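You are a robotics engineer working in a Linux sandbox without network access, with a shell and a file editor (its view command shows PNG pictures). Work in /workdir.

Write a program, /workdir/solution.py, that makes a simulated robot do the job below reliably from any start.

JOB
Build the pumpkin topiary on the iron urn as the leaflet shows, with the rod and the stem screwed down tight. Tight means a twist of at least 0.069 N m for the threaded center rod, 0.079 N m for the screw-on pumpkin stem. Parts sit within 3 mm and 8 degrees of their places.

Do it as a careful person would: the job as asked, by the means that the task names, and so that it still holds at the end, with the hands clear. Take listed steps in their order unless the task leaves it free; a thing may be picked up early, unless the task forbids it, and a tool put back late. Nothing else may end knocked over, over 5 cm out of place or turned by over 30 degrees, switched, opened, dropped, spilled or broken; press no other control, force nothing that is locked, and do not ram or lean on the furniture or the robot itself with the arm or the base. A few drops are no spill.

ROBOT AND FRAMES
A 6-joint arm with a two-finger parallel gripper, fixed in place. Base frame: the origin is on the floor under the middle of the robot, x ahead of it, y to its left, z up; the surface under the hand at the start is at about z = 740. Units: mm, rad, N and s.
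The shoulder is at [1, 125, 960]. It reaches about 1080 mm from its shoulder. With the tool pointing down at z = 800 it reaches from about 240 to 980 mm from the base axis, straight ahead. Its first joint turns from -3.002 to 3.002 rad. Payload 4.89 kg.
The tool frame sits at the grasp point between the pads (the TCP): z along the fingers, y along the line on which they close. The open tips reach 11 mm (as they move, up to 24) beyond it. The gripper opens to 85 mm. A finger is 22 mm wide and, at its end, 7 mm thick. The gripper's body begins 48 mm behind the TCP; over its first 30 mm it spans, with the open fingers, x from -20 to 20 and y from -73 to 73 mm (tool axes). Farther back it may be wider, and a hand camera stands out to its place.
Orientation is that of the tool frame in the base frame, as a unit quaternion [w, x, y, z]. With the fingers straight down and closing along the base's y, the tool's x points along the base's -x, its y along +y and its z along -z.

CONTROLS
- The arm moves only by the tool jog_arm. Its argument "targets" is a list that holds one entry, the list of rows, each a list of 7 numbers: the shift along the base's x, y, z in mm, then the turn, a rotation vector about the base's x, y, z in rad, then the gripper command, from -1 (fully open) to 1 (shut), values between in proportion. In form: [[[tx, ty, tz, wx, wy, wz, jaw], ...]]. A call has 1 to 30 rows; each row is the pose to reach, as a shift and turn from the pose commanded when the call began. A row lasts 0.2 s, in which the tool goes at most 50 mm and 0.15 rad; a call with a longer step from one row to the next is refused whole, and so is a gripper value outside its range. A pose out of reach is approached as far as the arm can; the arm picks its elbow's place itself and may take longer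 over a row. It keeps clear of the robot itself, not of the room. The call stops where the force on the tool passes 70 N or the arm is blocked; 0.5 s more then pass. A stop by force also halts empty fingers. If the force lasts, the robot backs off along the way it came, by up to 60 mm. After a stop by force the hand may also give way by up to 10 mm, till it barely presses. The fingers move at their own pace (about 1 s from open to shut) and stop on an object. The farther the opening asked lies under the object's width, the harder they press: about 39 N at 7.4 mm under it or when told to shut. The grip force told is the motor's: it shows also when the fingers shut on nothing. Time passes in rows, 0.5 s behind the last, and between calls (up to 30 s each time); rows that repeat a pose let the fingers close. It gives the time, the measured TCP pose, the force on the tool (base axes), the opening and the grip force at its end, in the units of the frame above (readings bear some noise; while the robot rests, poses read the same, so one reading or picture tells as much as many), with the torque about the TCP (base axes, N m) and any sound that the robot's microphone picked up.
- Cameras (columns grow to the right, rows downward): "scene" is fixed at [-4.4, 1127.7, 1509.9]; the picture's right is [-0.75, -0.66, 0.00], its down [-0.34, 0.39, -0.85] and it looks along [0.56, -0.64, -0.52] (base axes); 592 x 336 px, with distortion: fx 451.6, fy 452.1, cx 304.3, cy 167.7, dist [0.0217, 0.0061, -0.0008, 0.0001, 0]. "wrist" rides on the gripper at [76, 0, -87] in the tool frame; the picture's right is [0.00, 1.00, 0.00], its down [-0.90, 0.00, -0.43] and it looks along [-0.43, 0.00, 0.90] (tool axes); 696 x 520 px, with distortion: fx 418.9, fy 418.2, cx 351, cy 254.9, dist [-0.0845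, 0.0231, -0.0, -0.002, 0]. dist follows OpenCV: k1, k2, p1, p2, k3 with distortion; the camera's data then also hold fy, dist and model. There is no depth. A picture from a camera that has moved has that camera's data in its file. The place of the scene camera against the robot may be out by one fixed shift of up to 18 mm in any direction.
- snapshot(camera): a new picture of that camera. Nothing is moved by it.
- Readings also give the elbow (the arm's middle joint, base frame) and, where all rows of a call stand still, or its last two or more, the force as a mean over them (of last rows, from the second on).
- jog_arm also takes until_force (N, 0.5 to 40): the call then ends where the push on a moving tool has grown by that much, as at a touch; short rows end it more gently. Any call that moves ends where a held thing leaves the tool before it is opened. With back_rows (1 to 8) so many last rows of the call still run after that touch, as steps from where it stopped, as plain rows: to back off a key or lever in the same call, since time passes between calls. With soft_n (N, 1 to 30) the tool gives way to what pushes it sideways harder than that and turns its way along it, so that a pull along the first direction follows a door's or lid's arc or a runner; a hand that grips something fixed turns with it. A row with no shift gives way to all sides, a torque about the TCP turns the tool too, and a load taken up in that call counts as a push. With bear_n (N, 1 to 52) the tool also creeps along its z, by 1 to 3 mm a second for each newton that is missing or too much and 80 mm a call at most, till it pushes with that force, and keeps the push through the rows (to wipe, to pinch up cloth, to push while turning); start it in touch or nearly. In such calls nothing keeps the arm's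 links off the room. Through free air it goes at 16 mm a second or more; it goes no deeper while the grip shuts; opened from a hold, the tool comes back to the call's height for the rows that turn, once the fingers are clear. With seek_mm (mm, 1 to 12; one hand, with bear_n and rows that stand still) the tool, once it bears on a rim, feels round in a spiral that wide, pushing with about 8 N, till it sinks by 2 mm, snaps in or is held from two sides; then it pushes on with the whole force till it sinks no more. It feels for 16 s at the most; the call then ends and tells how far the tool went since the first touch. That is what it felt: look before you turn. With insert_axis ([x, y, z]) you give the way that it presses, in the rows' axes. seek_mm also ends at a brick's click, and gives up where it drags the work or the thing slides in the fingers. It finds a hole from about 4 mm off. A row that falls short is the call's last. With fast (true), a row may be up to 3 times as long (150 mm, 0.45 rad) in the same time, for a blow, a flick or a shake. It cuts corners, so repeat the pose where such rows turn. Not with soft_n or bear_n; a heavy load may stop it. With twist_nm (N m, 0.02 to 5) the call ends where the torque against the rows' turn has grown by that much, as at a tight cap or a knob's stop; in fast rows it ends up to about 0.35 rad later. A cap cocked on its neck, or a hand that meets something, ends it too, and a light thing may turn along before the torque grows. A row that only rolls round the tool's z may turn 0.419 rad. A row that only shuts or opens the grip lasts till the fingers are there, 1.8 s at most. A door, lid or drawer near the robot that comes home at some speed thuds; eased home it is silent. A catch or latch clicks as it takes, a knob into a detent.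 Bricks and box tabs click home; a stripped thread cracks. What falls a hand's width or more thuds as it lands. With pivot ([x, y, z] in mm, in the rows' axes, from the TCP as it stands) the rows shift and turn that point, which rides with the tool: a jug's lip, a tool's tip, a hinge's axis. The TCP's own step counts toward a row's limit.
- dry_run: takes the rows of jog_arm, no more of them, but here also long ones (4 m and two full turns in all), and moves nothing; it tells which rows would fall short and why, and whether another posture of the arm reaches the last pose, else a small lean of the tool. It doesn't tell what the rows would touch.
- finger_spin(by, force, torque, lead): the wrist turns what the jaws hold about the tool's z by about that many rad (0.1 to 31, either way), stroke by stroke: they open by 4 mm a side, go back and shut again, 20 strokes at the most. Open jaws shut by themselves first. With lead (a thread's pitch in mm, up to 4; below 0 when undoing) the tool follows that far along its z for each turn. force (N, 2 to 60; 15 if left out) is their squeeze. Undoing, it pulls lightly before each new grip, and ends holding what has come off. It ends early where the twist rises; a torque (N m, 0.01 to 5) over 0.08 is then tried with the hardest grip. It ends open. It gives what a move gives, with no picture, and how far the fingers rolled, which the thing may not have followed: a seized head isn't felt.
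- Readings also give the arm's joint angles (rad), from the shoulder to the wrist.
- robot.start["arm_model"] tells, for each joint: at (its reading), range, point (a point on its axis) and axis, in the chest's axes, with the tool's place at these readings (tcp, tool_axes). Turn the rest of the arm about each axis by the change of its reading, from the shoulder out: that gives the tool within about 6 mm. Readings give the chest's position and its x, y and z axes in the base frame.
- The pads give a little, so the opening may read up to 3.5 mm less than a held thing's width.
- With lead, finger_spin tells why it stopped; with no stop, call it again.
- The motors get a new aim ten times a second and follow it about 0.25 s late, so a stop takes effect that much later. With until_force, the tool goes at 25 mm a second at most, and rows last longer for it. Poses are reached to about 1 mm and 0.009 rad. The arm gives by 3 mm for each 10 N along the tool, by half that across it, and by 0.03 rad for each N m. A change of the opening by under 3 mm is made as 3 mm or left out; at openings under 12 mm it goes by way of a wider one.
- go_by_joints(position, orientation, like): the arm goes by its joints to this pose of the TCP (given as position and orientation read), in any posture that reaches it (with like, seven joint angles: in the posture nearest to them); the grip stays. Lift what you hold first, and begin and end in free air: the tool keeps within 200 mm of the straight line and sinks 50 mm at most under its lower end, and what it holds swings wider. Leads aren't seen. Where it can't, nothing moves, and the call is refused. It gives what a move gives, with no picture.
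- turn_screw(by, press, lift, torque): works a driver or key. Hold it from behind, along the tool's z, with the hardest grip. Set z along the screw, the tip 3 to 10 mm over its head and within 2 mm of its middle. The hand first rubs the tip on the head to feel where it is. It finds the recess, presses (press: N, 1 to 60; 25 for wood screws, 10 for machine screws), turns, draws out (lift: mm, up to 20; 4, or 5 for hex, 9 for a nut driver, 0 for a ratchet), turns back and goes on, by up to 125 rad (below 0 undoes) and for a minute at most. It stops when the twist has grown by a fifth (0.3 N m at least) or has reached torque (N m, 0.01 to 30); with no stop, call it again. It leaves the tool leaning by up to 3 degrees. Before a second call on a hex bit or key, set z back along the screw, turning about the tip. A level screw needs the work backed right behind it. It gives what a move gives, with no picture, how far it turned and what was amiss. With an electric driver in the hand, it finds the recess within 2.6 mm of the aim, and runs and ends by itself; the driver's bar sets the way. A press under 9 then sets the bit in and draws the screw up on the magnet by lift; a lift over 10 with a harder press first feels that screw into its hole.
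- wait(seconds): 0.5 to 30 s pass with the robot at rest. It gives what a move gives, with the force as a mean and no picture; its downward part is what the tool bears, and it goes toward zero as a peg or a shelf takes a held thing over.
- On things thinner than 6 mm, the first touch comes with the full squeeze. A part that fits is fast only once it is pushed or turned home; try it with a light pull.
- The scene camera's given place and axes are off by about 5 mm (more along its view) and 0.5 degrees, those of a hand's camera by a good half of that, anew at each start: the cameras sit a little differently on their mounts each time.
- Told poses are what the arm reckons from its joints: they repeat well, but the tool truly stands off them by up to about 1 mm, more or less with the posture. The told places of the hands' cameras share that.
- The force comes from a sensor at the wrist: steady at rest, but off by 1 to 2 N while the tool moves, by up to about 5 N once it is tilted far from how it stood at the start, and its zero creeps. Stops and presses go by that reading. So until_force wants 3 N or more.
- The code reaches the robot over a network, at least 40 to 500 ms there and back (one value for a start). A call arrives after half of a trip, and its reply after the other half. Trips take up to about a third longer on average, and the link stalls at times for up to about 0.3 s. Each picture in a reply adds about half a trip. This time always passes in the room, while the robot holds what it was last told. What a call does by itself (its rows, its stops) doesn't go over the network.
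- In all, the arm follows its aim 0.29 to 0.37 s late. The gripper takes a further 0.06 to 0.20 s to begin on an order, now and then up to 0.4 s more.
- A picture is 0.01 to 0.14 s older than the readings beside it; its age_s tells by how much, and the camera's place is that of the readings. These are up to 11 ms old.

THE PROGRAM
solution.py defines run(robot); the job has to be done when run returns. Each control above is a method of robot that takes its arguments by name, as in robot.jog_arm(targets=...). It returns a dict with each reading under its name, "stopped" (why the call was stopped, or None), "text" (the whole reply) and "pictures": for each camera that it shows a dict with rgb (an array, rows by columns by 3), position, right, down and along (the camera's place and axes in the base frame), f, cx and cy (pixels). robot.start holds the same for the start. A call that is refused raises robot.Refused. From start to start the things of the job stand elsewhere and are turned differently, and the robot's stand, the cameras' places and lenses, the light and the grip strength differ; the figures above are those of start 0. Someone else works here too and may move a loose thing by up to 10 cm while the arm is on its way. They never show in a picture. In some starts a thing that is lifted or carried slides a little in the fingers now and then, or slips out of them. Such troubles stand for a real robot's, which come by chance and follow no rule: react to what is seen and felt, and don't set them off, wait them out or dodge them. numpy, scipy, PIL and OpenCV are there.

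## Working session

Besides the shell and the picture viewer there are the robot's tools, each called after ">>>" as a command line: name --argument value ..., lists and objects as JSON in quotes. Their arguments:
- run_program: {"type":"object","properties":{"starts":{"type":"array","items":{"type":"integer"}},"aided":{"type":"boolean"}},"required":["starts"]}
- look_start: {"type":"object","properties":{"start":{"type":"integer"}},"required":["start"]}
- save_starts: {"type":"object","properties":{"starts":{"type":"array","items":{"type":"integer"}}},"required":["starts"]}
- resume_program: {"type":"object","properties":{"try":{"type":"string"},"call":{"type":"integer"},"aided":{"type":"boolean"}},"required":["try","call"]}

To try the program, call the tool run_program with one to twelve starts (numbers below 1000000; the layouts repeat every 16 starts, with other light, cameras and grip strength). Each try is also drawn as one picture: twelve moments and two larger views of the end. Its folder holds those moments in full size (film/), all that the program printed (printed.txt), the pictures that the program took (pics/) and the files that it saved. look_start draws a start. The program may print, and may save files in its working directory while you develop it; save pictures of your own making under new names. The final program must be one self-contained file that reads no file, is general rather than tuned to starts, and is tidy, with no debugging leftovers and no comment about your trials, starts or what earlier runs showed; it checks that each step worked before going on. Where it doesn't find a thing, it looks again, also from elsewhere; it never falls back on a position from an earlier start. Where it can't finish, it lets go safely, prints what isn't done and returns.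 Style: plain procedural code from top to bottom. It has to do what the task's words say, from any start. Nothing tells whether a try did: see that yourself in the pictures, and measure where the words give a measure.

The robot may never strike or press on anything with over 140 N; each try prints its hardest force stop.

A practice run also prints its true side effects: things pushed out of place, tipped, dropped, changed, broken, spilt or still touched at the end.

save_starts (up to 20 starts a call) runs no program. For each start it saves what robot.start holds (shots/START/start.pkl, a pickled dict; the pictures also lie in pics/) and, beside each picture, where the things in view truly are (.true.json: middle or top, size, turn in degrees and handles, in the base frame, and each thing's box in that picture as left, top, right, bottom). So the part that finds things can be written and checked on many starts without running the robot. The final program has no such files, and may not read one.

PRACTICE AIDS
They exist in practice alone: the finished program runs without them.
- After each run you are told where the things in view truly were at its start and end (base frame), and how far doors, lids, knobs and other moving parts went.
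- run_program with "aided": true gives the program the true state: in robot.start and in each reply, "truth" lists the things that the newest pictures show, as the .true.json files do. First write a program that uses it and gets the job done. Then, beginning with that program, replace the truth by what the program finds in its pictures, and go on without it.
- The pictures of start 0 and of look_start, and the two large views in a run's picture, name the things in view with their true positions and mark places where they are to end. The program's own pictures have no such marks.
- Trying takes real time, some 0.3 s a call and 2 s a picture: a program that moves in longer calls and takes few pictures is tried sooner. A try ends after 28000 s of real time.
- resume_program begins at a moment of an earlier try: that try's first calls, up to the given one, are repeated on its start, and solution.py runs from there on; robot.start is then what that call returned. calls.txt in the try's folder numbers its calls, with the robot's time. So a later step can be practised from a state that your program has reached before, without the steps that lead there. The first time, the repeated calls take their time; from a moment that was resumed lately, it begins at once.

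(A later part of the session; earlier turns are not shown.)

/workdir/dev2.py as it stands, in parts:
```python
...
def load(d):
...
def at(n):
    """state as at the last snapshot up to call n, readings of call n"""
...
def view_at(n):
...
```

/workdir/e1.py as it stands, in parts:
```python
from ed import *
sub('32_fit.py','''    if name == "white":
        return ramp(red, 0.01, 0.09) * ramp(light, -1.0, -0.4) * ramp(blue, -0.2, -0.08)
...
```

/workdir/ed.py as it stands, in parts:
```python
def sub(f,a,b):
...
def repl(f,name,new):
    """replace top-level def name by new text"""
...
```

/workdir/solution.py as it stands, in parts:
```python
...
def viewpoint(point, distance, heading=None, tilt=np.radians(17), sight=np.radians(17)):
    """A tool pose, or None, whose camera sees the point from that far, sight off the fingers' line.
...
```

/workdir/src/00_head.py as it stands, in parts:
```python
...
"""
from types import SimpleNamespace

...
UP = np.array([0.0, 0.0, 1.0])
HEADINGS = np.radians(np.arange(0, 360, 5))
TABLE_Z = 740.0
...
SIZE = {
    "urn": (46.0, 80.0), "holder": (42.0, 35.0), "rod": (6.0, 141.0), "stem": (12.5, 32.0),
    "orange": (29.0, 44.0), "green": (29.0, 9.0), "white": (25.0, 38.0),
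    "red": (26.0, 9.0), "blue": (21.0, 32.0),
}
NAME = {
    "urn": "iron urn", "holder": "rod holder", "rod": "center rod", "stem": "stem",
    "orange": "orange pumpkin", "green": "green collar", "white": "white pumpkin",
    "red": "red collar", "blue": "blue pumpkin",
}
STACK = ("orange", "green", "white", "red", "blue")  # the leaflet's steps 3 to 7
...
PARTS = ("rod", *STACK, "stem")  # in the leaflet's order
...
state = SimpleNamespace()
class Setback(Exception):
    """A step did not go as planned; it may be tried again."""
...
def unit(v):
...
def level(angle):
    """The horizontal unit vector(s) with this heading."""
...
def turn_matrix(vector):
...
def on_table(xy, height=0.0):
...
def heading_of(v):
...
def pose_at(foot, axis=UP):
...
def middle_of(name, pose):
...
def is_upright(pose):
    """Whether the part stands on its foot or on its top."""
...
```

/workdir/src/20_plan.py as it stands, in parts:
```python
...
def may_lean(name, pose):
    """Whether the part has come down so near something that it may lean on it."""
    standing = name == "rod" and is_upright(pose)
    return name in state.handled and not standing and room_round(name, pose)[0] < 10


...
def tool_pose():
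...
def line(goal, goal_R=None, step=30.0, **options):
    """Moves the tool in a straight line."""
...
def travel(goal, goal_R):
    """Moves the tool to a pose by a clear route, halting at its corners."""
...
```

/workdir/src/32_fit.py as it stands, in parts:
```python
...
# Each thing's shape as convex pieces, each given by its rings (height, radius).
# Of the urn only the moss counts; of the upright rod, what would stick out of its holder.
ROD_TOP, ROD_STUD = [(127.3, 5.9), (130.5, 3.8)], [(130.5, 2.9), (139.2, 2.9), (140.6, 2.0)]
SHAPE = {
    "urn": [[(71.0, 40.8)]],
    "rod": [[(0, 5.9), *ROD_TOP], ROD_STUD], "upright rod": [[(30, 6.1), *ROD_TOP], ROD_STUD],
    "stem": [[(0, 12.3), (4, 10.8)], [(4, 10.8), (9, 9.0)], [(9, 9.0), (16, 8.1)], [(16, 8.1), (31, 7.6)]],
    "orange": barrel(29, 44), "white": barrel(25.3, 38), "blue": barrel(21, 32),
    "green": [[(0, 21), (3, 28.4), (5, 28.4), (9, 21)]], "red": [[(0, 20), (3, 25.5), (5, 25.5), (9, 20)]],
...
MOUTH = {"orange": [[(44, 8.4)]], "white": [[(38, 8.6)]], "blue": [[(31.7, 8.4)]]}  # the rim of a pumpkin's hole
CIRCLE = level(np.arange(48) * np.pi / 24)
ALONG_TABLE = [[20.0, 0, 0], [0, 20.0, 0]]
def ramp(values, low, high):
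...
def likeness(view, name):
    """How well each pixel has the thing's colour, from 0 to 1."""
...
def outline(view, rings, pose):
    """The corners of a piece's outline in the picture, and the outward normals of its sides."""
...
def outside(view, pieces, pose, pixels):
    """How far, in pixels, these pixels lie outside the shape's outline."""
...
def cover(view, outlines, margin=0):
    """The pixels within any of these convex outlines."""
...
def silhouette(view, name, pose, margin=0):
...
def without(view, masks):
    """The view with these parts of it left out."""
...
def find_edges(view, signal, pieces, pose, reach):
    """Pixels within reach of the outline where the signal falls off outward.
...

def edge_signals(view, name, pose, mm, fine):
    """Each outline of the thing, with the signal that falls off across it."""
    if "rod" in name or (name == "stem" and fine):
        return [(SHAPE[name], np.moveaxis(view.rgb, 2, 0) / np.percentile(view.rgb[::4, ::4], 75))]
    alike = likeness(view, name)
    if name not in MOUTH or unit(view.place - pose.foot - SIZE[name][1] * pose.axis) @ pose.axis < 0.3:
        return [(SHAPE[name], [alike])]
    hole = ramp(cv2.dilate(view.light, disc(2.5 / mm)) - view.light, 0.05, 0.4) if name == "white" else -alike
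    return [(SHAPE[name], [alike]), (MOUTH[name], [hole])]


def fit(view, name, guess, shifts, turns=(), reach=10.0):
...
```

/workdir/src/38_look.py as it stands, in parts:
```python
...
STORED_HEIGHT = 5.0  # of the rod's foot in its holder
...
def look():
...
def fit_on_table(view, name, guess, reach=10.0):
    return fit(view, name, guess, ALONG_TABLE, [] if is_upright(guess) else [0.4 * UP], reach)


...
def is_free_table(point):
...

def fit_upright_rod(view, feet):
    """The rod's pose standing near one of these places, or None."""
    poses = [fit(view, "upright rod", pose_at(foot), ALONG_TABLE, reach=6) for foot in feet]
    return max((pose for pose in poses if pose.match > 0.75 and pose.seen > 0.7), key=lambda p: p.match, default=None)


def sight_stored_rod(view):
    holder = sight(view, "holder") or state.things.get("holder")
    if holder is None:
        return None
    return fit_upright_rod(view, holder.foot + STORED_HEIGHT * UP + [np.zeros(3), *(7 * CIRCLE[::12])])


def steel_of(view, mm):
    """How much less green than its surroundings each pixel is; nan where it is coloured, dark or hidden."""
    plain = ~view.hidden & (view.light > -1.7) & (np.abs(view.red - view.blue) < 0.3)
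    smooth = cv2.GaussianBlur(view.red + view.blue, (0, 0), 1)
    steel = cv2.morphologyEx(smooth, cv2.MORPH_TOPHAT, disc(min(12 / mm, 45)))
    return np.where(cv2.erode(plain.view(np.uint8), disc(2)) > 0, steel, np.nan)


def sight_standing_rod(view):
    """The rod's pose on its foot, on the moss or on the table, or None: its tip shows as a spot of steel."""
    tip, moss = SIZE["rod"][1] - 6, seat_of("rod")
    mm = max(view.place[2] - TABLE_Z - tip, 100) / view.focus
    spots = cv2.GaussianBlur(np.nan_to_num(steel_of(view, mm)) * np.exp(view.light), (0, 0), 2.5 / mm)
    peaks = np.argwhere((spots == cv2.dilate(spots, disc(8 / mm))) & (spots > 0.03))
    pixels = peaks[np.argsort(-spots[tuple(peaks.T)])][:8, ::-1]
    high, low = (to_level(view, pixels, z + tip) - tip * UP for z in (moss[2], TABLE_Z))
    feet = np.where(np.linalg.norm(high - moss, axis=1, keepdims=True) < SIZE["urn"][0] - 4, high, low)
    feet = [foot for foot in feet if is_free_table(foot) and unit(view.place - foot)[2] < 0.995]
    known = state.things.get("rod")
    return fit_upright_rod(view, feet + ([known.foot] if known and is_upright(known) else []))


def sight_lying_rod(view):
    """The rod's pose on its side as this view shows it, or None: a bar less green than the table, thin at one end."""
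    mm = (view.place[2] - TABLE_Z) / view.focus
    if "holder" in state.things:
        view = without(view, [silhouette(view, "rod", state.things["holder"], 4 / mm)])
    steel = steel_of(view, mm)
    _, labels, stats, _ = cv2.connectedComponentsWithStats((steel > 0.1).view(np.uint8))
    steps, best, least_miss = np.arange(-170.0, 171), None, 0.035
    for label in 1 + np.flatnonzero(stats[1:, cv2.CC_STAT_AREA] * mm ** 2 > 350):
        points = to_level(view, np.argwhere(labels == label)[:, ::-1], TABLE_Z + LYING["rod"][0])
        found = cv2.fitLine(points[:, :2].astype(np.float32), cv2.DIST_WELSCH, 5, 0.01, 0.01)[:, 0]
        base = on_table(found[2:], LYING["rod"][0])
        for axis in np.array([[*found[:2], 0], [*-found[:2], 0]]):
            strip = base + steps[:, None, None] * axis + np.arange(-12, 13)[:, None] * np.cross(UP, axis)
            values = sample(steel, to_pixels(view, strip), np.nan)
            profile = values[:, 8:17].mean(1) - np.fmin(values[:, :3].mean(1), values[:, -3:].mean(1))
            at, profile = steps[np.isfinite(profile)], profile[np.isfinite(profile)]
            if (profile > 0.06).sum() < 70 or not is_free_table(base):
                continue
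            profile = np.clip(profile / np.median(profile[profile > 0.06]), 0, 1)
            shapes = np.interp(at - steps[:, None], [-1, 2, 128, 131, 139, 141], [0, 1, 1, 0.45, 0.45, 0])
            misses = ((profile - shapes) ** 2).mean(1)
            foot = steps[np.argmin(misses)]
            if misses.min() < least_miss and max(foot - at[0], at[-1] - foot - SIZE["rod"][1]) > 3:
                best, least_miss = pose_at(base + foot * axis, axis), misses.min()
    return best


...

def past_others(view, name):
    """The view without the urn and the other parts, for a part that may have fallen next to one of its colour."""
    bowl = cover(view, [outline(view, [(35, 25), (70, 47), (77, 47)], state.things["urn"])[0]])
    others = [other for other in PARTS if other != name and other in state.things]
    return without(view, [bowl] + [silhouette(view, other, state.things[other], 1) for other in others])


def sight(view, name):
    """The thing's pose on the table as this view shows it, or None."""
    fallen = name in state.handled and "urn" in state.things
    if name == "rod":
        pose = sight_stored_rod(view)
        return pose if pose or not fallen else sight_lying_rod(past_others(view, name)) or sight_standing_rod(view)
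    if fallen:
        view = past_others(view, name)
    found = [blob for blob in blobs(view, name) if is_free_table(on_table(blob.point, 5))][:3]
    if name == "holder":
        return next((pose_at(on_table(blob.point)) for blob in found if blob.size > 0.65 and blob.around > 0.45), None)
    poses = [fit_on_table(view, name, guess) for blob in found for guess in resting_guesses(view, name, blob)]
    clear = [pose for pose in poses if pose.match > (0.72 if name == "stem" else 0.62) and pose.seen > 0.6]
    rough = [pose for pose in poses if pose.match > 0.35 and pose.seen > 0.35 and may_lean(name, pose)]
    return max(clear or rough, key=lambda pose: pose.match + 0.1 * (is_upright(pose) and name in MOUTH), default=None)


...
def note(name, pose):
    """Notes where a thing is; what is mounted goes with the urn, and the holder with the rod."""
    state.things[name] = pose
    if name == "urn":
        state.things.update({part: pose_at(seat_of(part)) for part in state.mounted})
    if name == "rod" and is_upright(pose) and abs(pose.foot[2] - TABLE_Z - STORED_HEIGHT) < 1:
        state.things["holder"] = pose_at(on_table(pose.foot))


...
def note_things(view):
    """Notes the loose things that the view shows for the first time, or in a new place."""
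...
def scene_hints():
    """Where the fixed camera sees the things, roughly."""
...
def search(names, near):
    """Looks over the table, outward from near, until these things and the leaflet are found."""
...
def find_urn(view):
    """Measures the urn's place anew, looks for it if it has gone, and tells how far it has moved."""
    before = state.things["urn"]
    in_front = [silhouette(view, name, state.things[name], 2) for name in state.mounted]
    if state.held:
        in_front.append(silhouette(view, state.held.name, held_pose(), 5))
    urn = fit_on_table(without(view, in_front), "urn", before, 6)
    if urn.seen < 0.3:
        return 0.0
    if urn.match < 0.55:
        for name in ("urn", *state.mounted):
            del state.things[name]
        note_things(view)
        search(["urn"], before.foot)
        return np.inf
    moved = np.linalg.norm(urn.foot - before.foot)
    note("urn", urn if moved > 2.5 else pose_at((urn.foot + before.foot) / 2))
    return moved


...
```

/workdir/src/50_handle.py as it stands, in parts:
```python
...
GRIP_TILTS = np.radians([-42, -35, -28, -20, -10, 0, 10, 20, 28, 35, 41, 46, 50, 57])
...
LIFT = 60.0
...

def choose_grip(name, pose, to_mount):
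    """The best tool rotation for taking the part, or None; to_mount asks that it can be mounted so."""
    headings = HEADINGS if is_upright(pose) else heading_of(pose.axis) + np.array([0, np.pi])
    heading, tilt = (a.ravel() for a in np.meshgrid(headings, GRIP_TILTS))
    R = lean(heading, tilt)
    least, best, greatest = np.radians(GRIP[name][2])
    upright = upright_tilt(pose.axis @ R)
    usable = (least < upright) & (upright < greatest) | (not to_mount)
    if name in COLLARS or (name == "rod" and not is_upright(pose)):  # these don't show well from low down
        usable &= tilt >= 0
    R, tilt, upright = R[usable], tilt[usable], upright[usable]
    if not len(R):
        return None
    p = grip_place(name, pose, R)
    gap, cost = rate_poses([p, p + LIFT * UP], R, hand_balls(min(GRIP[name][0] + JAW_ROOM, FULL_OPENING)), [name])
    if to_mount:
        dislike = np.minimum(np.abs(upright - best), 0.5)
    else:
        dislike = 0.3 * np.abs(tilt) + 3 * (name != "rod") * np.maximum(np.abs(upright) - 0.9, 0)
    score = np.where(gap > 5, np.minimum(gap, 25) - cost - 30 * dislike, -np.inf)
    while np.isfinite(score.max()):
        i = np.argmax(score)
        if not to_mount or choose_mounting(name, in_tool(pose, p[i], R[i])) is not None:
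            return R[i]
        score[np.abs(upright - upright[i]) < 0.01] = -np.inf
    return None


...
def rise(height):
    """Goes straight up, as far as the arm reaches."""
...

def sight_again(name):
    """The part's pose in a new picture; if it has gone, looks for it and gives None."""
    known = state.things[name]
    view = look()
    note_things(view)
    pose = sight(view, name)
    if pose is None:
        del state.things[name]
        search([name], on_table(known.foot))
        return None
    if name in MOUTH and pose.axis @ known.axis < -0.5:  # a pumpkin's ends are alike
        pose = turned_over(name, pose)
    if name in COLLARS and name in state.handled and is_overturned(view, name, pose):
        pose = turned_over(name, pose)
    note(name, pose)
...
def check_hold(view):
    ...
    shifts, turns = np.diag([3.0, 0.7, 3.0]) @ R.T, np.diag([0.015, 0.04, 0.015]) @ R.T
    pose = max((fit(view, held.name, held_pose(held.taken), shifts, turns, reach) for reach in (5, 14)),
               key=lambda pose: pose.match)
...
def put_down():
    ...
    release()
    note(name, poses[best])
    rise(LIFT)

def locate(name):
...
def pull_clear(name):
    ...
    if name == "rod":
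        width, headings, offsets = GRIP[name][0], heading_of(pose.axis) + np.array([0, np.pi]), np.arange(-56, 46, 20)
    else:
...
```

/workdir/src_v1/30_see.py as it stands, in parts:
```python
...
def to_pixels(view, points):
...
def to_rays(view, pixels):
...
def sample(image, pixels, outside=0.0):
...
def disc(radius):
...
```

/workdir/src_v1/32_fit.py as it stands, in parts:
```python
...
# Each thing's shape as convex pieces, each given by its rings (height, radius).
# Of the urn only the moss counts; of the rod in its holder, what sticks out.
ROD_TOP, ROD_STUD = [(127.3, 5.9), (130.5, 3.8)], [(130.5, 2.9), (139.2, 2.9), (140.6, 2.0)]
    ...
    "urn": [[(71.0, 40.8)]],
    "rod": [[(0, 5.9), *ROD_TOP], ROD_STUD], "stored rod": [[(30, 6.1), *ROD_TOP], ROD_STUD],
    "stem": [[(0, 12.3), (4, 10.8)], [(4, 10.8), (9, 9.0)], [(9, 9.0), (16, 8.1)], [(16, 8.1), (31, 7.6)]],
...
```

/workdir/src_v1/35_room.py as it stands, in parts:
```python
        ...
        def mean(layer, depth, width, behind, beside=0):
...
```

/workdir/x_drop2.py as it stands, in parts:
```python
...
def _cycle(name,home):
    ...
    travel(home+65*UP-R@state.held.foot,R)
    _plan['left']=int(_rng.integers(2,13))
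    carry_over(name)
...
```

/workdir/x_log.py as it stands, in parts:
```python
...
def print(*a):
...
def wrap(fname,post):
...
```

View /workdir/v/a.png

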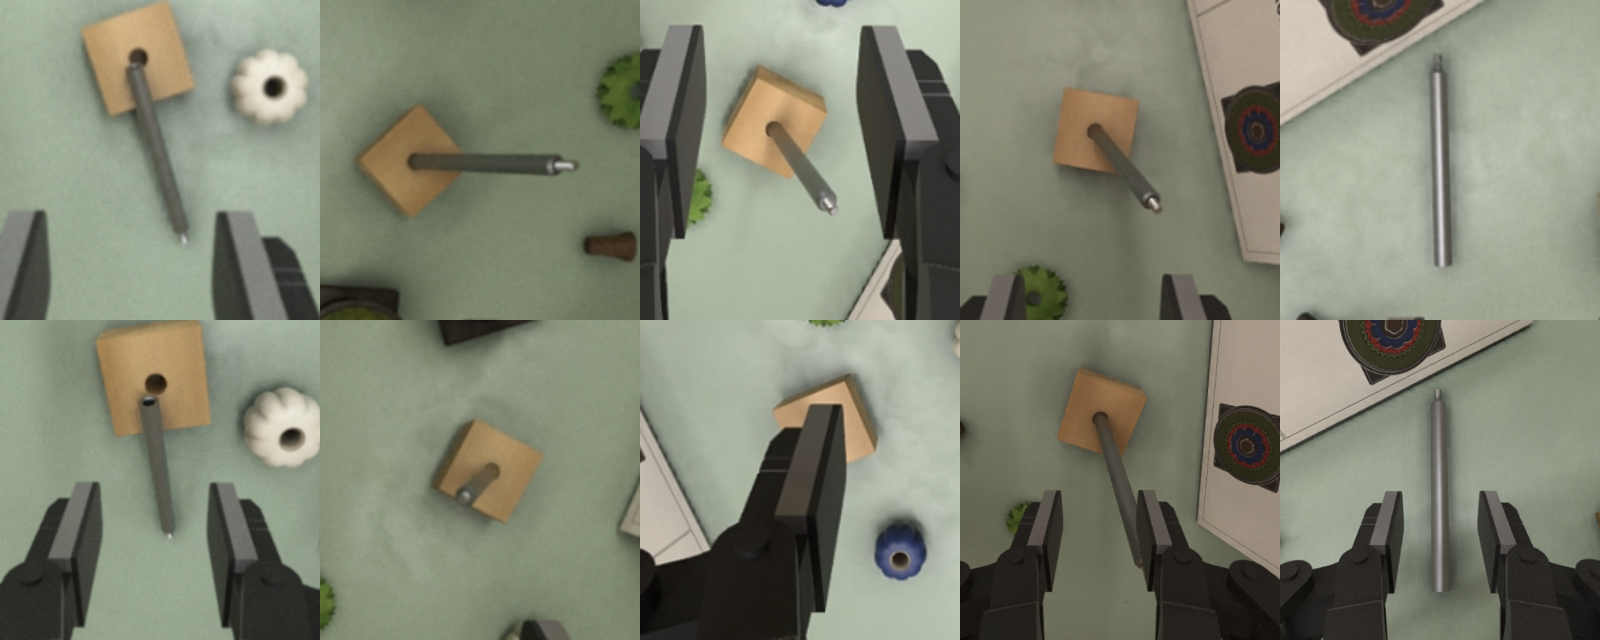

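```bash
cd /workdir && cp -r src src_v2 && cat > /tmp/e.py <<'E'
from ed import *
repl('32_fit.py','edge_signals','''
def edge_signals(view, name, pose, mm, fine):
    """Each outline of the thing, with the signal that falls off across it and the way that blur shifts it."""
    if "rod" in name or (name == "stem" and fine):
        return [(view, SHAPE[name], np.moveaxis(view.rgb, 2, 0) / np.percentile(view.rgb[::4, ::4], 75), 0.7)]
    alike = likeness(view, name)
    if name not in MOUTH or unit(view.place - pose.foot - SIZE[name][1] * pose.axis) @ pose.axis < 0.3:
        return [(view, SHAPE[name], [alike], 0.7)]
    hole = ramp(cv2.dilate(view.light, disc(2.5 / mm)) - view.light, 0.05, 0.4) if name == "white" else -alike
    return [(view, SHAPE[name], [alike], 0.7), (view, MOUTH[name], [hole], -0.7)]
''')
repl('32_fit.py','fit','''
def fit(views, name, guess, shifts, turns=(), reach=10.0):
    """The pose near guess whose outline fits the pictures.

    The rows of shifts and turns are the ways in which it may differ, each as long as is likely.
    The result tells which share of the outline is in sight, and which share of that is matched.
    """
    ways = np.array([[*shift, 0, 0, 0] for shift in shifts] + [[0, 0, 0, *turn] for turn in turns] + [[0] * 6])
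    half = SHAPE[name][-1][-1][0] / 2 if name not in STACK else SIZE[name][1] / 2
    mm = np.mean([np.linalg.norm(guess.foot + half * guess.axis - view.place) / view.focus for view in views])
    rough = max(0.8, (1.0 if name in STACK else 0.3) / mm)  # lobes and leaves make an outline rough

    def posed(amounts):
        change = amounts @ ways
        axis = turn_matrix(change[3:]) @ guess.axis
        return pose_at(guess.foot + change[:3] + half * (guess.axis - axis), axis)

    def misses(amounts):  # the last amount is the blur that widens or narrows the whole outline
        pose = posed(amounts)
        return [(outside(view, pieces, pose, found.pixels) - amounts[-1] * blur) / rough
                for (view, pieces, _, blur), found in zip(signals, edges)]

    amounts, nudges = np.zeros(len(ways)), 0.01 * np.eye(len(ways))
    for stage, band in enumerate((reach, reach / 2, min(reach / 2, 3.0 if name in STACK else 1.5))):
        band = max(band / mm, 3.0)
        signals = [signal for view in views for signal in edge_signals(view, name, guess, mm, stage == 2)]
        edges = [find_edges(view, signal, pieces, posed(amounts), band) for view, pieces, signal, _ in signals]
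        for _ in range(4):
            miss = np.concatenate(misses(amounts))
            slope = np.array([np.concatenate(misses(amounts + nudge)) - miss for nudge in nudges]) / 0.01
            weights = 40 / max(len(miss), 40) / (1 + (miss / max(1.0, band / rough / 4)) ** 2)
            amounts -= np.linalg.solve(slope * weights @ slope.T + np.eye(len(ways)), slope * weights @ miss + amounts)
    pose = posed(amounts)
    pose.edges = edges[0].pixels
    pose.seen = edges[0].in_sight / max(edges[0].total, 1)
    pose.match = np.mean([(np.abs(miss) < 2).sum() / max(found.in_sight, 10) for miss, found in zip(misses(amounts), edges)])
    return pose
''')
sub('38_look.py','return fit(view, name, guess','return fit([view], name, guess')
sub('38_look.py','[fit(view, "upright rod"','[fit([view], "upright rod"')
sub('50_handle.py','(fit(view, held.name','(fit([view], held.name')
E
PYTHONPATH=. python3 /tmp/e.py; grep -n "fit(" src/*.py | cut -c1-120; python3 -c "import cv2;print(cv2.__version__, cv2.createLineSegmentDetector)"
cat > rodp.py <<'E'
def bars(view):
    """Pairs of straight edges that may be the rod's, longest first: the rays to the ends of their middle line."""
    grey = np.clip(170 + 110 * view.light, 0, 255).astype(np.uint8)
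    edges = np.reshape(cv2.createLineSegmentDetector().detect(grey)[0], (-1, 2, 2))
    lengths = np.linalg.norm(edges[:, 1] - edges[:, 0], axis=1)
    usable = (lengths > 15) & (sample(view.hidden.view(np.uint8), edges.mean(1)) < 0.5)
    edges, lengths = edges[usable], lengths[usable]
    along = unit(edges[:, 1] - edges[:, 0])
    found = []
    for i, j in np.argwhere(np.triu(along @ along.T < -0.98)):
        way = unit(along[i] - along[j])
        first, last = max(edges[i, 0] @ way, edges[j, 1] @ way), min(edges[i, 1] @ way, edges[j, 0] @ way)
        sides = [edges[k, 0] + np.outer(([first, last] - edges[k, 0] @ way) / (along[k] @ way), along[k]) for k in (i, j)]
        rays = to_rays(view, np.mean(sides, 0))
        distance = 2 * SIZE["rod"][0] * view.focus / np.linalg.norm(sides[0] - sides[1], axis=1).mean()
        middle = view.place + distance * unit(rays.sum(0)) / (unit(rays.sum(0)) @ view.axes[:, 2])
        if last - first > 12 and -90 < middle[2] - TABLE_Z < 240:
            found.append(SimpleNamespace(view=view, length=last - first, rays=rays, middle=middle))
    return sorted(found, key=lambda bar: -bar.length)


def rod_between(views, one, other):
    """Where the bars of two views put the middle of the rod's shaft, its way, and how well edges run along it."""
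    normals = [unit(np.cross(*bar.rays)) for bar in (one, other)]
    way = np.cross(*normals)
    if np.linalg.norm(way) < 0.12:
        return None
    way, ray = unit(way), one.rays.mean(0)
    point = one.view.place + ray * ((other.view.place - one.view.place) @ normals[1]) / (ray @ normals[1])
    if np.linalg.norm(point - one.middle) > 90:
        return None
    line_ = point + np.arange(-160, 161)[:, None] * way
    strengths = []
    for view in views:
        across = unit(np.cross(way, line_ - view.place))
        pixels = to_pixels(view, line_ + np.array([[-8, -4.5], [8, 4.5]])[..., None, None] * across)
        colours = np.array([sample(np.where(view.hidden, np.nan, channel), pixels, np.nan) for channel in (view.light, 2 * view.red, 2 * view.blue)])
        strengths.append(ramp(np.linalg.norm(colours[:, :, 0] - colours[:, :, 1], axis=0), 0.04, 0.14).min(0))
    profile = np.nansum(np.array(strengths) - 0.5, 0) / len(views)
    scores = np.convolve(profile, np.r_[-np.ones(20), np.ones(128), -np.ones(20)], "same") / 84
    return SimpleNamespace(middle=line_[np.argmax(scores)], way=way, score=scores.max())


def sight_fallen_rod(views):
    found = [bars(view)[:12] for view in views]
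    lines = [rod_between(views, one, other) for i, some in enumerate(found) for more in found[:i] for one in some for other in more]
    lines = [l for l in lines if l and -10 < l.middle[2] - TABLE_Z < 160 and is_free_table(l.middle)]
    poses = []
    for best in sorted(lines, key=lambda l: -l.score)[:2]:
        for axis in (best.way, -best.way):
            if axis[2] > -0.7:
                poses.append(fit(views, "rod", pose_at(best.middle - 64 * axis, axis), 8 * np.eye(3), 0.1 * np.eye(3), 6))
                poses[-1].score=best.score
    return poses
E
cat > t_rod.py <<'E'
exec(open('dev2.py').read()); exec(open('rodp.py').read())
import itertools
def cases(pat):
    for d in sorted(glob.glob(pat)):
        load(d[5:]); groups={}
        last=None
        for e in SN:
            if 'wrist' not in e['pic']: continue
            st=pickle.loads(e['state'])
            if 'rod' not in st.get('handled',()) or 'rod' in st['mounted'] or st['held']: continue
            t=[t for t in e['truth'] if 'threaded' in t['name']]
            if not t: continue
            t=t[0]; at(e['n']); p=e['pic']['wrist']; pl=np.array(p['position']); c=np.array(t['centre'])
            loc=(c-pl)@np.column_stack([p['right'],p['down'],p['along']])
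            if abs(loc[0]/loc[2])>0.65 or not -0.5<loc[1]/loc[2]<0.3 or loc[2]<200: continue
            g=groups.setdefault((tuple(np.round(c/12)),t['tilt']//5),[t,[]])[1]
            if all(np.linalg.norm(pl-q)>70 for _,q in g): g.append((e['n'],pl))
        for t,g in groups.values():
            if len(g)>=2: yield d,t,[n for n,_ in g[:3]]
if __name__=='__main__':
  for d,t,ns in cases(sys.argv[1]):
    vs=[view_at(n) for n in ns]; t0=time.time(); P=sight_fallen_rod(vs); t0=time.time()-t0
    P.sort(key=lambda p:-p.match)
    print(d[5:],ns,t['centre'],t['tilt'],'%.1fs'%t0,[len(bars(v)) for v in vs],' | '.join('%s t%.0f m%.2f s%.2f'%((middle_of('rod',p)-t['centre']).round(),np.degrees(np.arccos(p.axis[2])),p.match,p.score) for p in P[:1]+[q for q in P if q.axis@P[0].axis<0.9][:1]))
E
python3 t_rod.py 'runs/03[012]_*'
```

```text
src/32_fit.py:116:def fit(views, name, guess, shifts, turns=(), reach=10.0):
src/38_look.py:41:    return fit([view], name, guess, ALONG_TABLE, [] if is_upright(guess) else [0.4 * UP], reach)
src/38_look.py:70:    poses = [fit([view], "upright rod", pose_at(foot), ALONG_TABLE, reach=6) for foot in feet]
src/50_handle.py:186:    pose = max((fit([view], held.name, held_pose(held.taken), shifts, turns, reach) for reach in (5
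4.12.0 <built-in function createLineSegmentDetector>
030_start33 [34, 37] [720.0, 287.0, 815.0] 0 0.1s [6, 26] 
030_start40 [34, 37] [799.0, 388.0, 815.0] 0 0.1s [4, 10] 
031_start41 [34, 37] [869.0, 283.0, 815.0] 0 0.3s [4, 52] [ 157. -126.  -18.] t78 m0.27 s0.09 | [ 169. -141.  -32.] t99 m0.18 s0.09
031_start42 [37, 40] [700.0, 247.0, 815.0] 0 0.3s [4, 15] [173.  60. -58.] t106 m0.59 s0.36 | [175.  76. -60.] t83 m0.55 s0.35
031_start44 [42, 45] [214.0, -757.0, 815.0] 0 0.0s [3, 7] 
031_start45 [39, 49, 96] [734.0, 369.0, 810.0] 0 0.4s [3, 5, 3] [172. -46. -74.] t100 m0.72 s0.33 | [171. -28. -71.] t77 m0.69 s0.33
031_start46 [36, 39] [786.0, 274.0, 815.0] 0 0.3s [6, 49] [ 134. -130.   14.] t93 m0.23 s0.01 | [ 119. -145.   46.] t79 m0.19 s0.04
031_start47 [38, 44, 97] [783.0, 374.0, 882.0] 0 0.1s [0, 4, 2] 
031_start48 [35, 38] [739.0, 191.0, 815.0] 0 0.0s [4, 4] 
032_start49 [54, 57] [626.0, 533.0, 746.0] 90 0.3s [2, 25] [ -8. -31. 163.] t128 m0.34 s0.36 | [ -9. -23. 168.] t55 m0.29 s0.35
032_start49 [92, 95] [736.0, 218.0, 766.0] 110 0.0s [1, 5] 
032_start50 [42, 46, 48] [647.0, -465.0, 836.0] 22 0.3s [7, 4, 4] [-0.  0. -4.] t22 m0.97 s0.77
032_start51 [37, 41, 43] [717.0, 365.0, 746.0] 90 0.5s [4, 4, 4] [-3.  1. -4.] t88 m0.86 s0.67 | [ -1. -11.  -7.] t92 m0.78 s0.67
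032_start51 [101, 104] [608.0, 378.0, 750.0] 86 0.2s [7, 20] [-10.  11. 144.] t6 m0.39 s0.44
032_start51 [138, 142, 146] [703.0, 276.0, 836.0] 16 0.2s [1, 5, 3] [-2. -1. -1.] t16 m0.91 s0.73
032_start51 [224, 226, 232] [701.0, 275.0, 835.0] 14 0.3s [6, 6, 8] [-2. -1. -3.] t14 m0.90 s0.72
032_start52 [55, 58] [599.0, 258.0, 810.0] 0 0.0s [2, 24] 
032_start52 [73, 76] [600.0, 158.0, 746.0] 90 0.2s [5, 12] [-87. 101.  48.] t34 m0.46 s0.32
032_start52 [111, 115] [591.0, 302.0, 746.0] 90 0.4s [6, 41] [  6. -43. 155.] t93 m0.31 s0.21 | [ 11. -52. 156.] t87 m0.30 s0.21
032_start52 [133, 136] [581.0, 168.0, 746.0] 90 0.3s [7, 18] [ -1.  -2. -13.] t87 m0.84 s0.89 | [  2.   9. -16.] t91 m0.66 s0.89
032_start52 [192, 197, 206] [766.0, 106.0, 835.0] 26 0.3s [3, 8, 8] [-1. -1. -5.] t25 m0.75 s0.63
032_start53 [37, 40] [879.0, 273.0, 746.0] 90 0.3s [11, 42] [110. -43.   4.] t23 m0.45 s0.05 | [-158.  -59.  117.] t87 m0.05 s-0.07
032_start53 [110, 113] [921.0, 329.0, 746.0] 90 0.1s [4, 24] 
032_start53 [128, 131] [928.0, 330.0, 746.0] 90 0.1s [4, 29] 
032_start53 [169, 172, 174] [971.0, 257.0, 746.0] 90 0.6s [5, 48, 4] [-2.  1.  7.] t87 m0.80 s0.85 | [-6. -9.  7.] t91 m0.77 s0.85
032_start53 [192, 195] [967.0, 265.0, 746.0] 90 0.4s [10, 42] [-3.  0.  4.] t90 m0.82 s0.91 | [ -6. -11.   5.] t90 m0.77 s0.91
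032_start54 [42, 48, 52] [824.0, 190.0, 746.0] 90 0.7s [6, 8, 75] [ 0.  1. -2.] t89 m0.64 s0.83 | [-11.   6.  -1.] t92 m0.53 s0.82
```

```bash
cd /workdir && cat > /tmp/e.py <<'E'
from ed import *
for f in ('steel_of','sight_standing_rod','sight_lying_rod','fit_upright_rod'): repl('38_look.py',f,'')
repl('38_look.py','sight_stored_rod','''
def sight_stored_rod(view):
    """The rod's pose in its holder as this view shows it, or None."""
    holder = sight(view, "holder") or state.things.get("holder")
    if holder is None:
        return None
    feet = holder.foot + STORED_HEIGHT * UP + [np.zeros(3), *(7 * CIRCLE[::12])]
    pose = max((fit([view], "stored rod", pose_at(foot), ALONG_TABLE, reach=6) for foot in feet), key=lambda p: p.match)
    return pose if pose.match > 0.75 and pose.seen > 0.7 else None


def is_stored(pose):
    return is_upright(pose) and abs(pose.foot[2] - TABLE_Z - STORED_HEIGHT) < 0.01


def sight_rod(view):
    """The rod's pose in its holder, or where it was found after a fall; None if the view doesn't show it there."""
    known = state.things.get("rod")
    if known is None or is_stored(known):
        return sight_stored_rod(view)
    pose = fit([view], "rod", known, np.eye(3), 0.015 * np.eye(3), 4)
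    return pose if pose.match > 0.55 else None
''')
sub('32_fit.py','"upright rod": [[(30','"stored rod": [[(30')
sub('32_fit.py','''of the upright rod, what would stick out of its holder.''','''of the rod in its holder, what sticks out.''')
repl('38_look.py','past_others','')
sub('38_look.py','''    fallen = name in state.handled and "urn" in state.things
    if name == "rod":
        pose = sight_stored_rod(view)
        return pose if pose or not fallen else sight_lying_rod(past_others(view, name)) or sight_standing_rod(view)
    if fallen:
        view = past_others(view, name)
''','''    if name == "rod":
        return sight_rod(view)
    if name in state.handled and "urn" in state.things:  # it may have fallen next to something of its colour
        bowl = cover(view, [outline(view, [(35, 25), (70, 47), (77, 47)], state.things["urn"])[0]])
        others = [other for other in PARTS if other != name and other in state.things]
        view = without(view, [bowl] + [silhouette(view, other, state.things[other], 1) for other in others])
''')
sub('38_look.py','''is_upright(pose) and abs(pose.foot[2] - TABLE_Z - STORED_HEIGHT) < 1:''','''is_stored(pose):''')
sub('00_head.py','> 0.9\n','> 0.995\n')
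sub('20_plan.py','''    standing = name == "rod" and is_upright(pose)
    return name in state.handled and not standing and''','''    return name in state.handled and name != "rod" and''')
sub('20_plan.py','''"""Whether the part has come down so near something that it may lean on it."""''','''"""Whether the part has come down so near something that it may lean on it, unseen from one side."""''')
sub('50_handle.py','''    headings = HEADINGS if is_upright(pose) else heading_of(pose.axis) + np.array([0, np.pi])
    heading, tilt = (a.ravel() for a in np.meshgrid(headings, GRIP_TILTS))''','''    heading, tilt = (a.ravel() for a in np.meshgrid(jaw_headings(pose), GRIP_TILTS))''')
sub('50_handle.py','''def choose_grip(''','''def jaw_headings(pose):
    """The hand's headings in which the jaws close square to the part's axis."""
    headings = heading_of(pose.axis) + HEADINGS
    return headings[np.abs(np.cross(level(headings), pose.axis)[:, 2]) < 0.045]


def choose_grip(''')
sub('50_handle.py','''GRIP[name][0], heading_of(pose.axis) + np.array([0, np.pi]), np.arange''','''GRIP[name][0], jaw_headings(pose), np.arange''')
sub('50_handle.py','''(name == "rod" and not is_upright(pose)):''','''(name == "rod" and pose.axis[2] < 0.7):''')
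sub('50_handle.py','''        del state.things[name]
        search([name], on_table(known.foot))
        return None''','''        del state.things[name]
        locate(name, on_table(middle_of(name, known)))
        return None''')
repl('50_handle.py','locate','')
sub('50_handle.py','''def sight_again(''','''def locate(name, near=None):
    """The part's pose; if that isn't known, looks for it."""
    if name not in state.things:
        if near is None:
            near = scene_hints().get(name, on_table(tool_pose()[0]))
        if name == "rod" and name in state.handled:
            search_fallen_rod(near)
        else:
            search([name], near)
    return state.things[name]


def sight_again(''')
sub('50_handle.py','''    note(name, poses[best])
    rise(LIFT)''','''    if name != "rod":  # which may roll
        note(name, poses[best])
    rise(LIFT)''')
E
PYTHONPATH=. python3 /tmp/e.py
cat > src/39_rod.py <<'E'
# ---------------------------------------------------------------- finding the rod after a fall

def bars(view):
    """Pairs of straight edges that may be the rod's, longest first, with the rays to the ends of their middle line."""
    edges = cv2.createLineSegmentDetector().detect(np.clip(170 + 110 * view.light, 0, 255).astype(np.uint8))[0]
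    edges = np.zeros((0, 2, 2)) if edges is None else edges.reshape(-1, 2, 2)
    long = np.linalg.norm(edges[:, 1] - edges[:, 0], axis=1) > 15
    edges = edges[long & (sample(view.hidden.view(np.uint8), edges.mean(1)) < 0.5)]
    along = unit(edges[:, 1] - edges[:, 0])
    found = []
    for i, j in np.argwhere(np.triu(along @ along.T < -0.98)):
        way = unit(along[i] - along[j])
        ends = np.array([max(edges[i, 0] @ way, edges[j, 1] @ way), min(edges[i, 1] @ way, edges[j, 0] @ way)])
        sides = [edges[k, 0] + np.outer((ends - edges[k, 0] @ way) / (along[k] @ way), along[k]) for k in (i, j)]
        rays = to_rays(view, np.mean(sides, 0))
        depth = 2 * SIZE["rod"][0] * view.focus / np.linalg.norm(sides[0] - sides[1], axis=1).mean()
        middle = view.place + depth * rays.sum(0) / (rays.sum(0) @ view.axes[:, 2])
        if ends[1] - ends[0] > 12 and -90 < middle[2] - TABLE_Z < 240:
            found.append(SimpleNamespace(length=ends[1] - ends[0], place=view.place, rays=rays, middle=middle))
    return sorted(found, key=lambda bar: -bar.length)


def shaft_between(views, one, other):
    """The middle and the way of the rod's shaft if two bars show it, and how well edges run along it; or None."""
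    normals = [unit(np.cross(*bar.rays)) for bar in (one, other)]
    way, ray = np.cross(*normals), one.rays.mean(0)
    if np.linalg.norm(way) < 0.12:
        return None
    way, point = unit(way), one.place + ray * ((other.place - one.place) @ normals[1]) / (ray @ normals[1])
    if np.linalg.norm(point - one.middle) > 90:
        return None
    points = point + np.arange(-160, 161)[:, None] * way
    profile = np.zeros(len(points))
    for view in views:
        across = unit(np.cross(way, points - view.place))
        pixels = to_pixels(view, points + np.multiply.outer([[-8, 8], [-4.5, 4.5]], across))
        beside, within = np.stack([sample(channel, pixels, np.nan) for channel in (view.light, 2 * view.red, 2 * view.blue)], -1)
        edged = ramp(np.linalg.norm(beside - within, axis=-1), 0.04, 0.14).min(0)
        profile += np.nan_to_num(edged - 0.5) * (sample(view.hidden.view(np.uint8), pixels).max((0, 1)) < 0.5)
    scores = np.convolve(profile / len(views), np.repeat([-1, 1, -1], [20, 128, 20]), "same") / 84
    return SimpleNamespace(middle=points[np.argmax(scores)], way=way, score=scores.max())


def sight_fallen_rod(views):
    """The rod's pose, however it lies, leans or stands, as views from several sides show it; or None."""
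    found = [bars(view)[:12] for view in views]
    shafts = [shaft_between(views, one, other) for some, more in combinations(found, 2) for one in some for other in more]
    shafts = [shaft for shaft in shafts if shaft and shaft.score > 0.45 and -10 < shaft.middle[2] - TABLE_Z < 160]
    poses = [fit(views, "rod", pose_at(shaft.middle - 64 * axis, axis), 8 * np.eye(3), 0.1 * np.eye(3), 6)
             for shaft in sorted(shafts, key=lambda shaft: -shaft.score)[:2] if is_free_table(shaft.middle)
             for axis in (shaft.way, -shaft.way) if axis[2] > -0.7]
    return max((pose for pose in poses if pose.match > 0.6), key=lambda pose: pose.match, default=None)


def search_fallen_rod(near):
    """Looks for the rod in rings round this place, at each spot from three sides."""
    for spot in near + [np.zeros(3), *(160 * CIRCLE[::8]), *(310 * CIRCLE[::4])]:
        views = []
        for turn in np.radians([60, 180, 300]) if is_free_table(spot + 100 * UP) else []:
            pose = viewpoint(spot + 40 * UP, 340, heading_of(spot - state.arm.base) + turn, 0.0)
            if pose is not None:
                travel(*pose)
                views.append(look())
                note_things(views[-1])
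                if "rod" in state.things:
                    return
        pose = sight_fallen_rod(views)
        if pose:
            note("rod", pose)
            return
    raise Setback("not found: " + NAME["rod"])


E
sed -i 's/^from types import SimpleNamespace/from itertools import combinations\nfrom types import SimpleNamespace/' src/00_head.py
cat >> x_log.py <<'E'
wrap('sight_fallen_rod',lambda r,v:(len(v),r and (middle_of('rod',r),r.axis,r.match,vs('rod',r))))
E
sed -i "s/_plan\['left'\]=int(_rng.integers(2,13))/_plan['left']=int(_rng.choice([1,2,2,3,3,4,4,5,6,7,8,9,10,11,12]))/" x_drop2.py
./mk.sh && cat x_drop2.py >> solution.py && echo "COUNTS=dict.fromkeys(PARTS,0)|{'rod':8}" >> solution.py && python3 -c "import solution"
```

```text
(no output)
```

>>> run_program --starts '[55,56,57,58,59,60]' --aided true

```text
start 55: the program ran to its end; ended at 748 s after 376 calls; force stops 0; side effects: topiary rod is still touched; picture: runs/033_start55/film.png
truly, at the start (base frame, mm): cast iron urn middle [647.0, 196.0, 780.0], turned -159.0 degrees; large orange stacking pumpkin middle [811.0, 337.0, 762.0], turned -76.0 degrees; green leaf collar middle [640.0, 379.0, 744.0], turned 10.0 degrees; medium white stacking pumpkin middle [819.0, 573.0, 759.0], turned -123.0 degrees; red leaf collar middle [866.0, 433.0, 744.0], turned -138.0 degrees; small blue stacking pumpkin middle [710.0, 596.0, 756.0], turned 115.0 degrees; threaded center rod middle [803.0, 190.0, 815.0], turned -83.0 degrees; screw-on pumpkin stem middle [897.0, 349.0, 750.0], turned 22.0 degrees
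truly, at the end (base frame, mm): cast iron urn middle [647.0, 196.0, 780.0], turned -159.0 degrees; threaded center rod middle [778.0, -45.0, 836.0], turned -34.0 degrees; topiary leaflet middle [1103.0, 307.0, 873.0], turned -87.0 degrees
[300] setback: stopped on the way (stopped in row 11: the held thing left the tool; the commanded pose is now the measured one)
[353] setback: the center rod is not between the pads
[374] setback: the pose is out of reach
[376] END True

start 56: the program ran to its end; ended at 249 s after 126 calls; force stops 0; side effects: topiary rod is still touched; picture: runs/033_start56/film.png
truly, at the start (base frame, mm): cast iron urn middle [541.0, 303.0, 780.0], turned -65.0 degrees; large orange stacking pumpkin middle [857.0, 665.0, 762.0], turned 163.0 degrees; green leaf collar middle [491.0, 181.0, 744.0], turned 110.0 degrees; medium white stacking pumpkin middle [706.0, 130.0, 759.0], turned -18.0 degrees; red leaf collar middle [748.0, 607.0, 744.0], turned 128.0 degrees; small blue stacking pumpkin middle [566.0, 428.0, 756.0], turned 65.0 degrees; threaded center rod middle [800.0, 388.0, 815.0], turned -101.0 degrees; screw-on pumpkin stem middle [800.0, 238.0, 750.0], turned 94.0 degrees
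truly, at the end (base frame, mm): cast iron urn middle [541.0, 303.0, 780.0], turned -65.0 degrees; large orange stacking pumpkin middle [857.0, 665.0, 762.0], turned 163.0 degrees; green leaf collar middle [491.0, 181.0, 744.0], turned 110.0 degrees; medium white stacking pumpkin middle [706.0, 130.0, 759.0], turned -18.0 degrees; red leaf collar middle [748.0, 607.0, 744.0], turned 128.0 degrees; small blue stacking pumpkin middle [566.0, 428.0, 756.0], turned 65.0 degrees; threaded center rod middle [579.0, 577.0, 866.0], turned 59.0 degrees; screw-on pumpkin stem middle [800.0, 238.0, 750.0], turned 94.0 degrees; rod holder middle [801.0, 387.0, 757.0], turned -100.0 degrees; topiary leaflet middle [1004.0, 366.0, 873.0], turned -92.0 degrees
[90] setback: the pose is out of reach
[92] setback: the pose is out of reach
[94] setback: the pose is out of reach
[96] setback: the pose is out of reach
[122] setback: the pose is out of reach
[124] setback: the pose is out of reach
[126] END True

start 57: the program ran to its end; ended at 330 s after 153 calls; force stops 0; side effects: topiary rod is still touched; picture: runs/033_start57/film.png
truly, at the start (base frame, mm): cast iron urn middle [755.0, 549.0, 780.0], turned 85.0 degrees; large orange stacking pumpkin middle [866.0, 630.0, 762.0], turned 122.0 degrees; green leaf collar middle [734.0, 342.0, 744.0], turned -99.0 degrees; medium white stacking pumpkin middle [906.0, 399.0, 759.0], turned -149.0 degrees; red leaf collar middle [615.0, 614.0, 744.0], turned -62.0 degrees; small blue stacking pumpkin middle [561.0, 469.0, 756.0], turned 22.0 degrees; threaded center rod middle [869.0, 283.0, 815.0], turned -65.0 degrees; screw-on pumpkin stem middle [618.0, 348.0, 750.0], turned -154.0 degrees
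truly, at the end (base frame, mm): cast iron urn middle [755.0, 549.0, 780.0], turned 85.0 degrees; large orange stacking pumpkin middle [866.0, 630.0, 762.0], turned 122.0 degrees; green leaf collar middle [734.0, 342.0, 744.0], turned -99.0 degrees; medium white stacking pumpkin middle [906.0, 399.0, 759.0], turned -149.0 degrees; red leaf collar middle [615.0, 614.0, 744.0], turned -62.0 degrees; small blue stacking pumpkin middle [561.0, 469.0, 756.0], turned 22.0 degrees; threaded center rod middle [680.0, 179.0, 836.0], turned -60.0 degrees; screw-on pumpkin stem middle [618.0, 348.0, 750.0], turned -154.0 degrees; rod holder middle [869.0, 283.0, 757.0], turned -65.0 degrees; topiary leaflet middle [1069.0, 387.0, 873.0], turned -90.0 degrees
[27] setback: the pose is out of reach
[29] setback: the pose is out of reach
[79] setback: the pose is out of reach
[81] setback: the pose is out of reach
[83] setback: the pose is out of reach
[85] setback: the pose is out of reach
[151] setback: the pose is out of reach
[153] END True

start 58: the program ran to its end; ended at 1012 s after 523 calls; force stops 0; side effects: topiary rod is still touched; picture: runs/033_start58/film.png
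truly, at the start (base frame, mm): cast iron urn middle [717.0, 517.0, 780.0], turned -103.0 degrees; large orange stacking pumpkin middle [744.0, 649.0, 762.0], turned 81.0 degrees; green leaf collar middle [524.0, 296.0, 744.0], turned -51.0 degrees; medium white stacking pumpkin middle [713.0, 71.0, 759.0], turned -20.0 degrees; red leaf collar middle [582.0, 409.0, 744.0], turned 109.0 degrees; small blue stacking pumpkin middle [818.0, 359.0, 756.0], turned 42.0 degrees; threaded center rod middle [701.0, 247.0, 815.0], turned -122.0 degrees; screw-on pumpkin stem middle [495.0, 197.0, 750.0], turned 108.0 degrees
truly, at the end (base frame, mm): cast iron urn middle [717.0, 517.0, 780.0], turned -103.0 degrees; large orange stacking pumpkin middle [744.0, 649.0, 762.0], turned 81.0 degrees; green leaf collar middle [524.0, 296.0, 744.0], turned -51.0 degrees; medium white stacking pumpkin middle [713.0, 71.0, 759.0], turned -20.0 degrees; red leaf collar middle [582.0, 409.0, 744.0], turned 109.0 degrees; small blue stacking pumpkin middle [830.0, 364.0, 756.0], turned 41.0 degrees; threaded center rod middle [401.0, 396.0, 806.0], turned -135.0 degrees; screw-on pumpkin stem middle [495.0, 197.0, 750.0], turned 108.0 degrees; rod holder middle [699.0, 244.0, 757.0], turned -118.0 degrees
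[50] setback: the center rod did not come up
[523] END True

start 59: the program ran to its end; ended at 179 s after 95 calls; force stops 0; side effects: topiary rod is still touched; picture: runs/033_start59/film.png
truly, at the start (base frame, mm): cast iron urn middle [728.0, 362.0, 780.0], turned -124.0 degrees; large orange stacking pumpkin middle [627.0, 582.0, 762.0], turned -127.0 degrees; green leaf collar middle [701.0, -80.0, 744.0], turned -138.0 degrees; medium white stacking pumpkin middle [688.0, 209.0, 759.0], turned 29.0 degrees; red leaf collar middle [676.0, 490.0, 744.0], turned 6.0 degrees; small blue stacking pumpkin middle [845.0, 432.0, 756.0], turned -120.0 degrees; threaded center rod middle [803.0, 156.0, 815.0], turned -123.0 degrees; screw-on pumpkin stem middle [868.0, 264.0, 750.0], turned 146.0 degrees
truly, at the end (base frame, mm): cast iron urn middle [728.0, 362.0, 780.0], turned -124.0 degrees; large orange stacking pumpkin middle [627.0, 582.0, 762.0], turned -127.0 degrees; green leaf collar middle [701.0, -80.0, 744.0], turned -138.0 degrees; medium white stacking pumpkin middle [688.0, 209.0, 759.0], turned 29.0 degrees; red leaf collar middle [676.0, 490.0, 744.0], turned 6.0 degrees; small blue stacking pumpkin middle [846.0, 433.0, 756.0], turned -119.0 degrees; threaded center rod middle [536.0, 441.0, 896.0], turned 105.0 degrees; rod holder middle [803.0, 156.0, 757.0], turned -123.0 degrees
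[58] setback: the pose is out of reach
[60] setback: the pose is out of reach
[62] setback: the pose is out of reach
[64] setback: the pose is out of reach
[89] setback: the pose is out of reach
[91] setback: the pose is out of reach
[93] setback: the pose is out of reach
[95] END True

start 60: the program ran to its end; ended at 847 s after 412 calls; force stops 0; side effects: none; picture: runs/033_start60/film.png
truly, at the start (base frame, mm): cast iron urn middle [404.0, -724.0, 780.0], turned -73.0 degrees; large orange stacking pumpkin middle [697.0, -721.0, 762.0], turned 175.0 degrees; green leaf collar middle [294.0, -498.0, 744.0], turned 95.0 degrees; medium white stacking pumpkin middle [86.0, -828.0, 759.0], turned -103.0 degrees; red leaf collar middle [502.0, -601.0, 744.0], turned -44.0 degrees; small blue stacking pumpkin middle [531.0, -813.0, 756.0], turned 150.0 degrees; threaded center rod middle [214.0, -758.0, 815.0], turned -151.0 degrees; screw-on pumpkin stem middle [387.0, -606.0, 750.0], turned 165.0 degrees
truly, at the end (base frame, mm): cast iron urn middle [404.0, -724.0, 780.0], turned -73.0 degrees; large orange stacking pumpkin middle [697.0, -721.0, 762.0], turned 175.0 degrees; green leaf collar middle [294.0, -498.0, 744.0], turned 95.0 degrees; medium white stacking pumpkin middle [86.0, -828.0, 759.0], turned -103.0 degrees; red leaf collar middle [502.0, -601.0, 744.0], turned -44.0 degrees; small blue stacking pumpkin middle [531.0, -813.0, 756.0], turned 150.0 degrees; threaded center rod middle [227.0, -755.0, 845.0], turned -78.0 degrees; screw-on pumpkin stem middle [289.0, -566.0, 750.0], turned 26.0 degrees; rod holder middle [210.0, -758.0, 757.0], turned -151.0 degrees; topiary leaflet middle [527.0, -1003.0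, 873.0], turned -175.0 degrees
[390] setback: the hand met something on its way down to the center rod
[398] setback: the hand met something on its way down to the center rod
[409] setback: the hand met something on its way down to the center rod
[412] LOST rod
```

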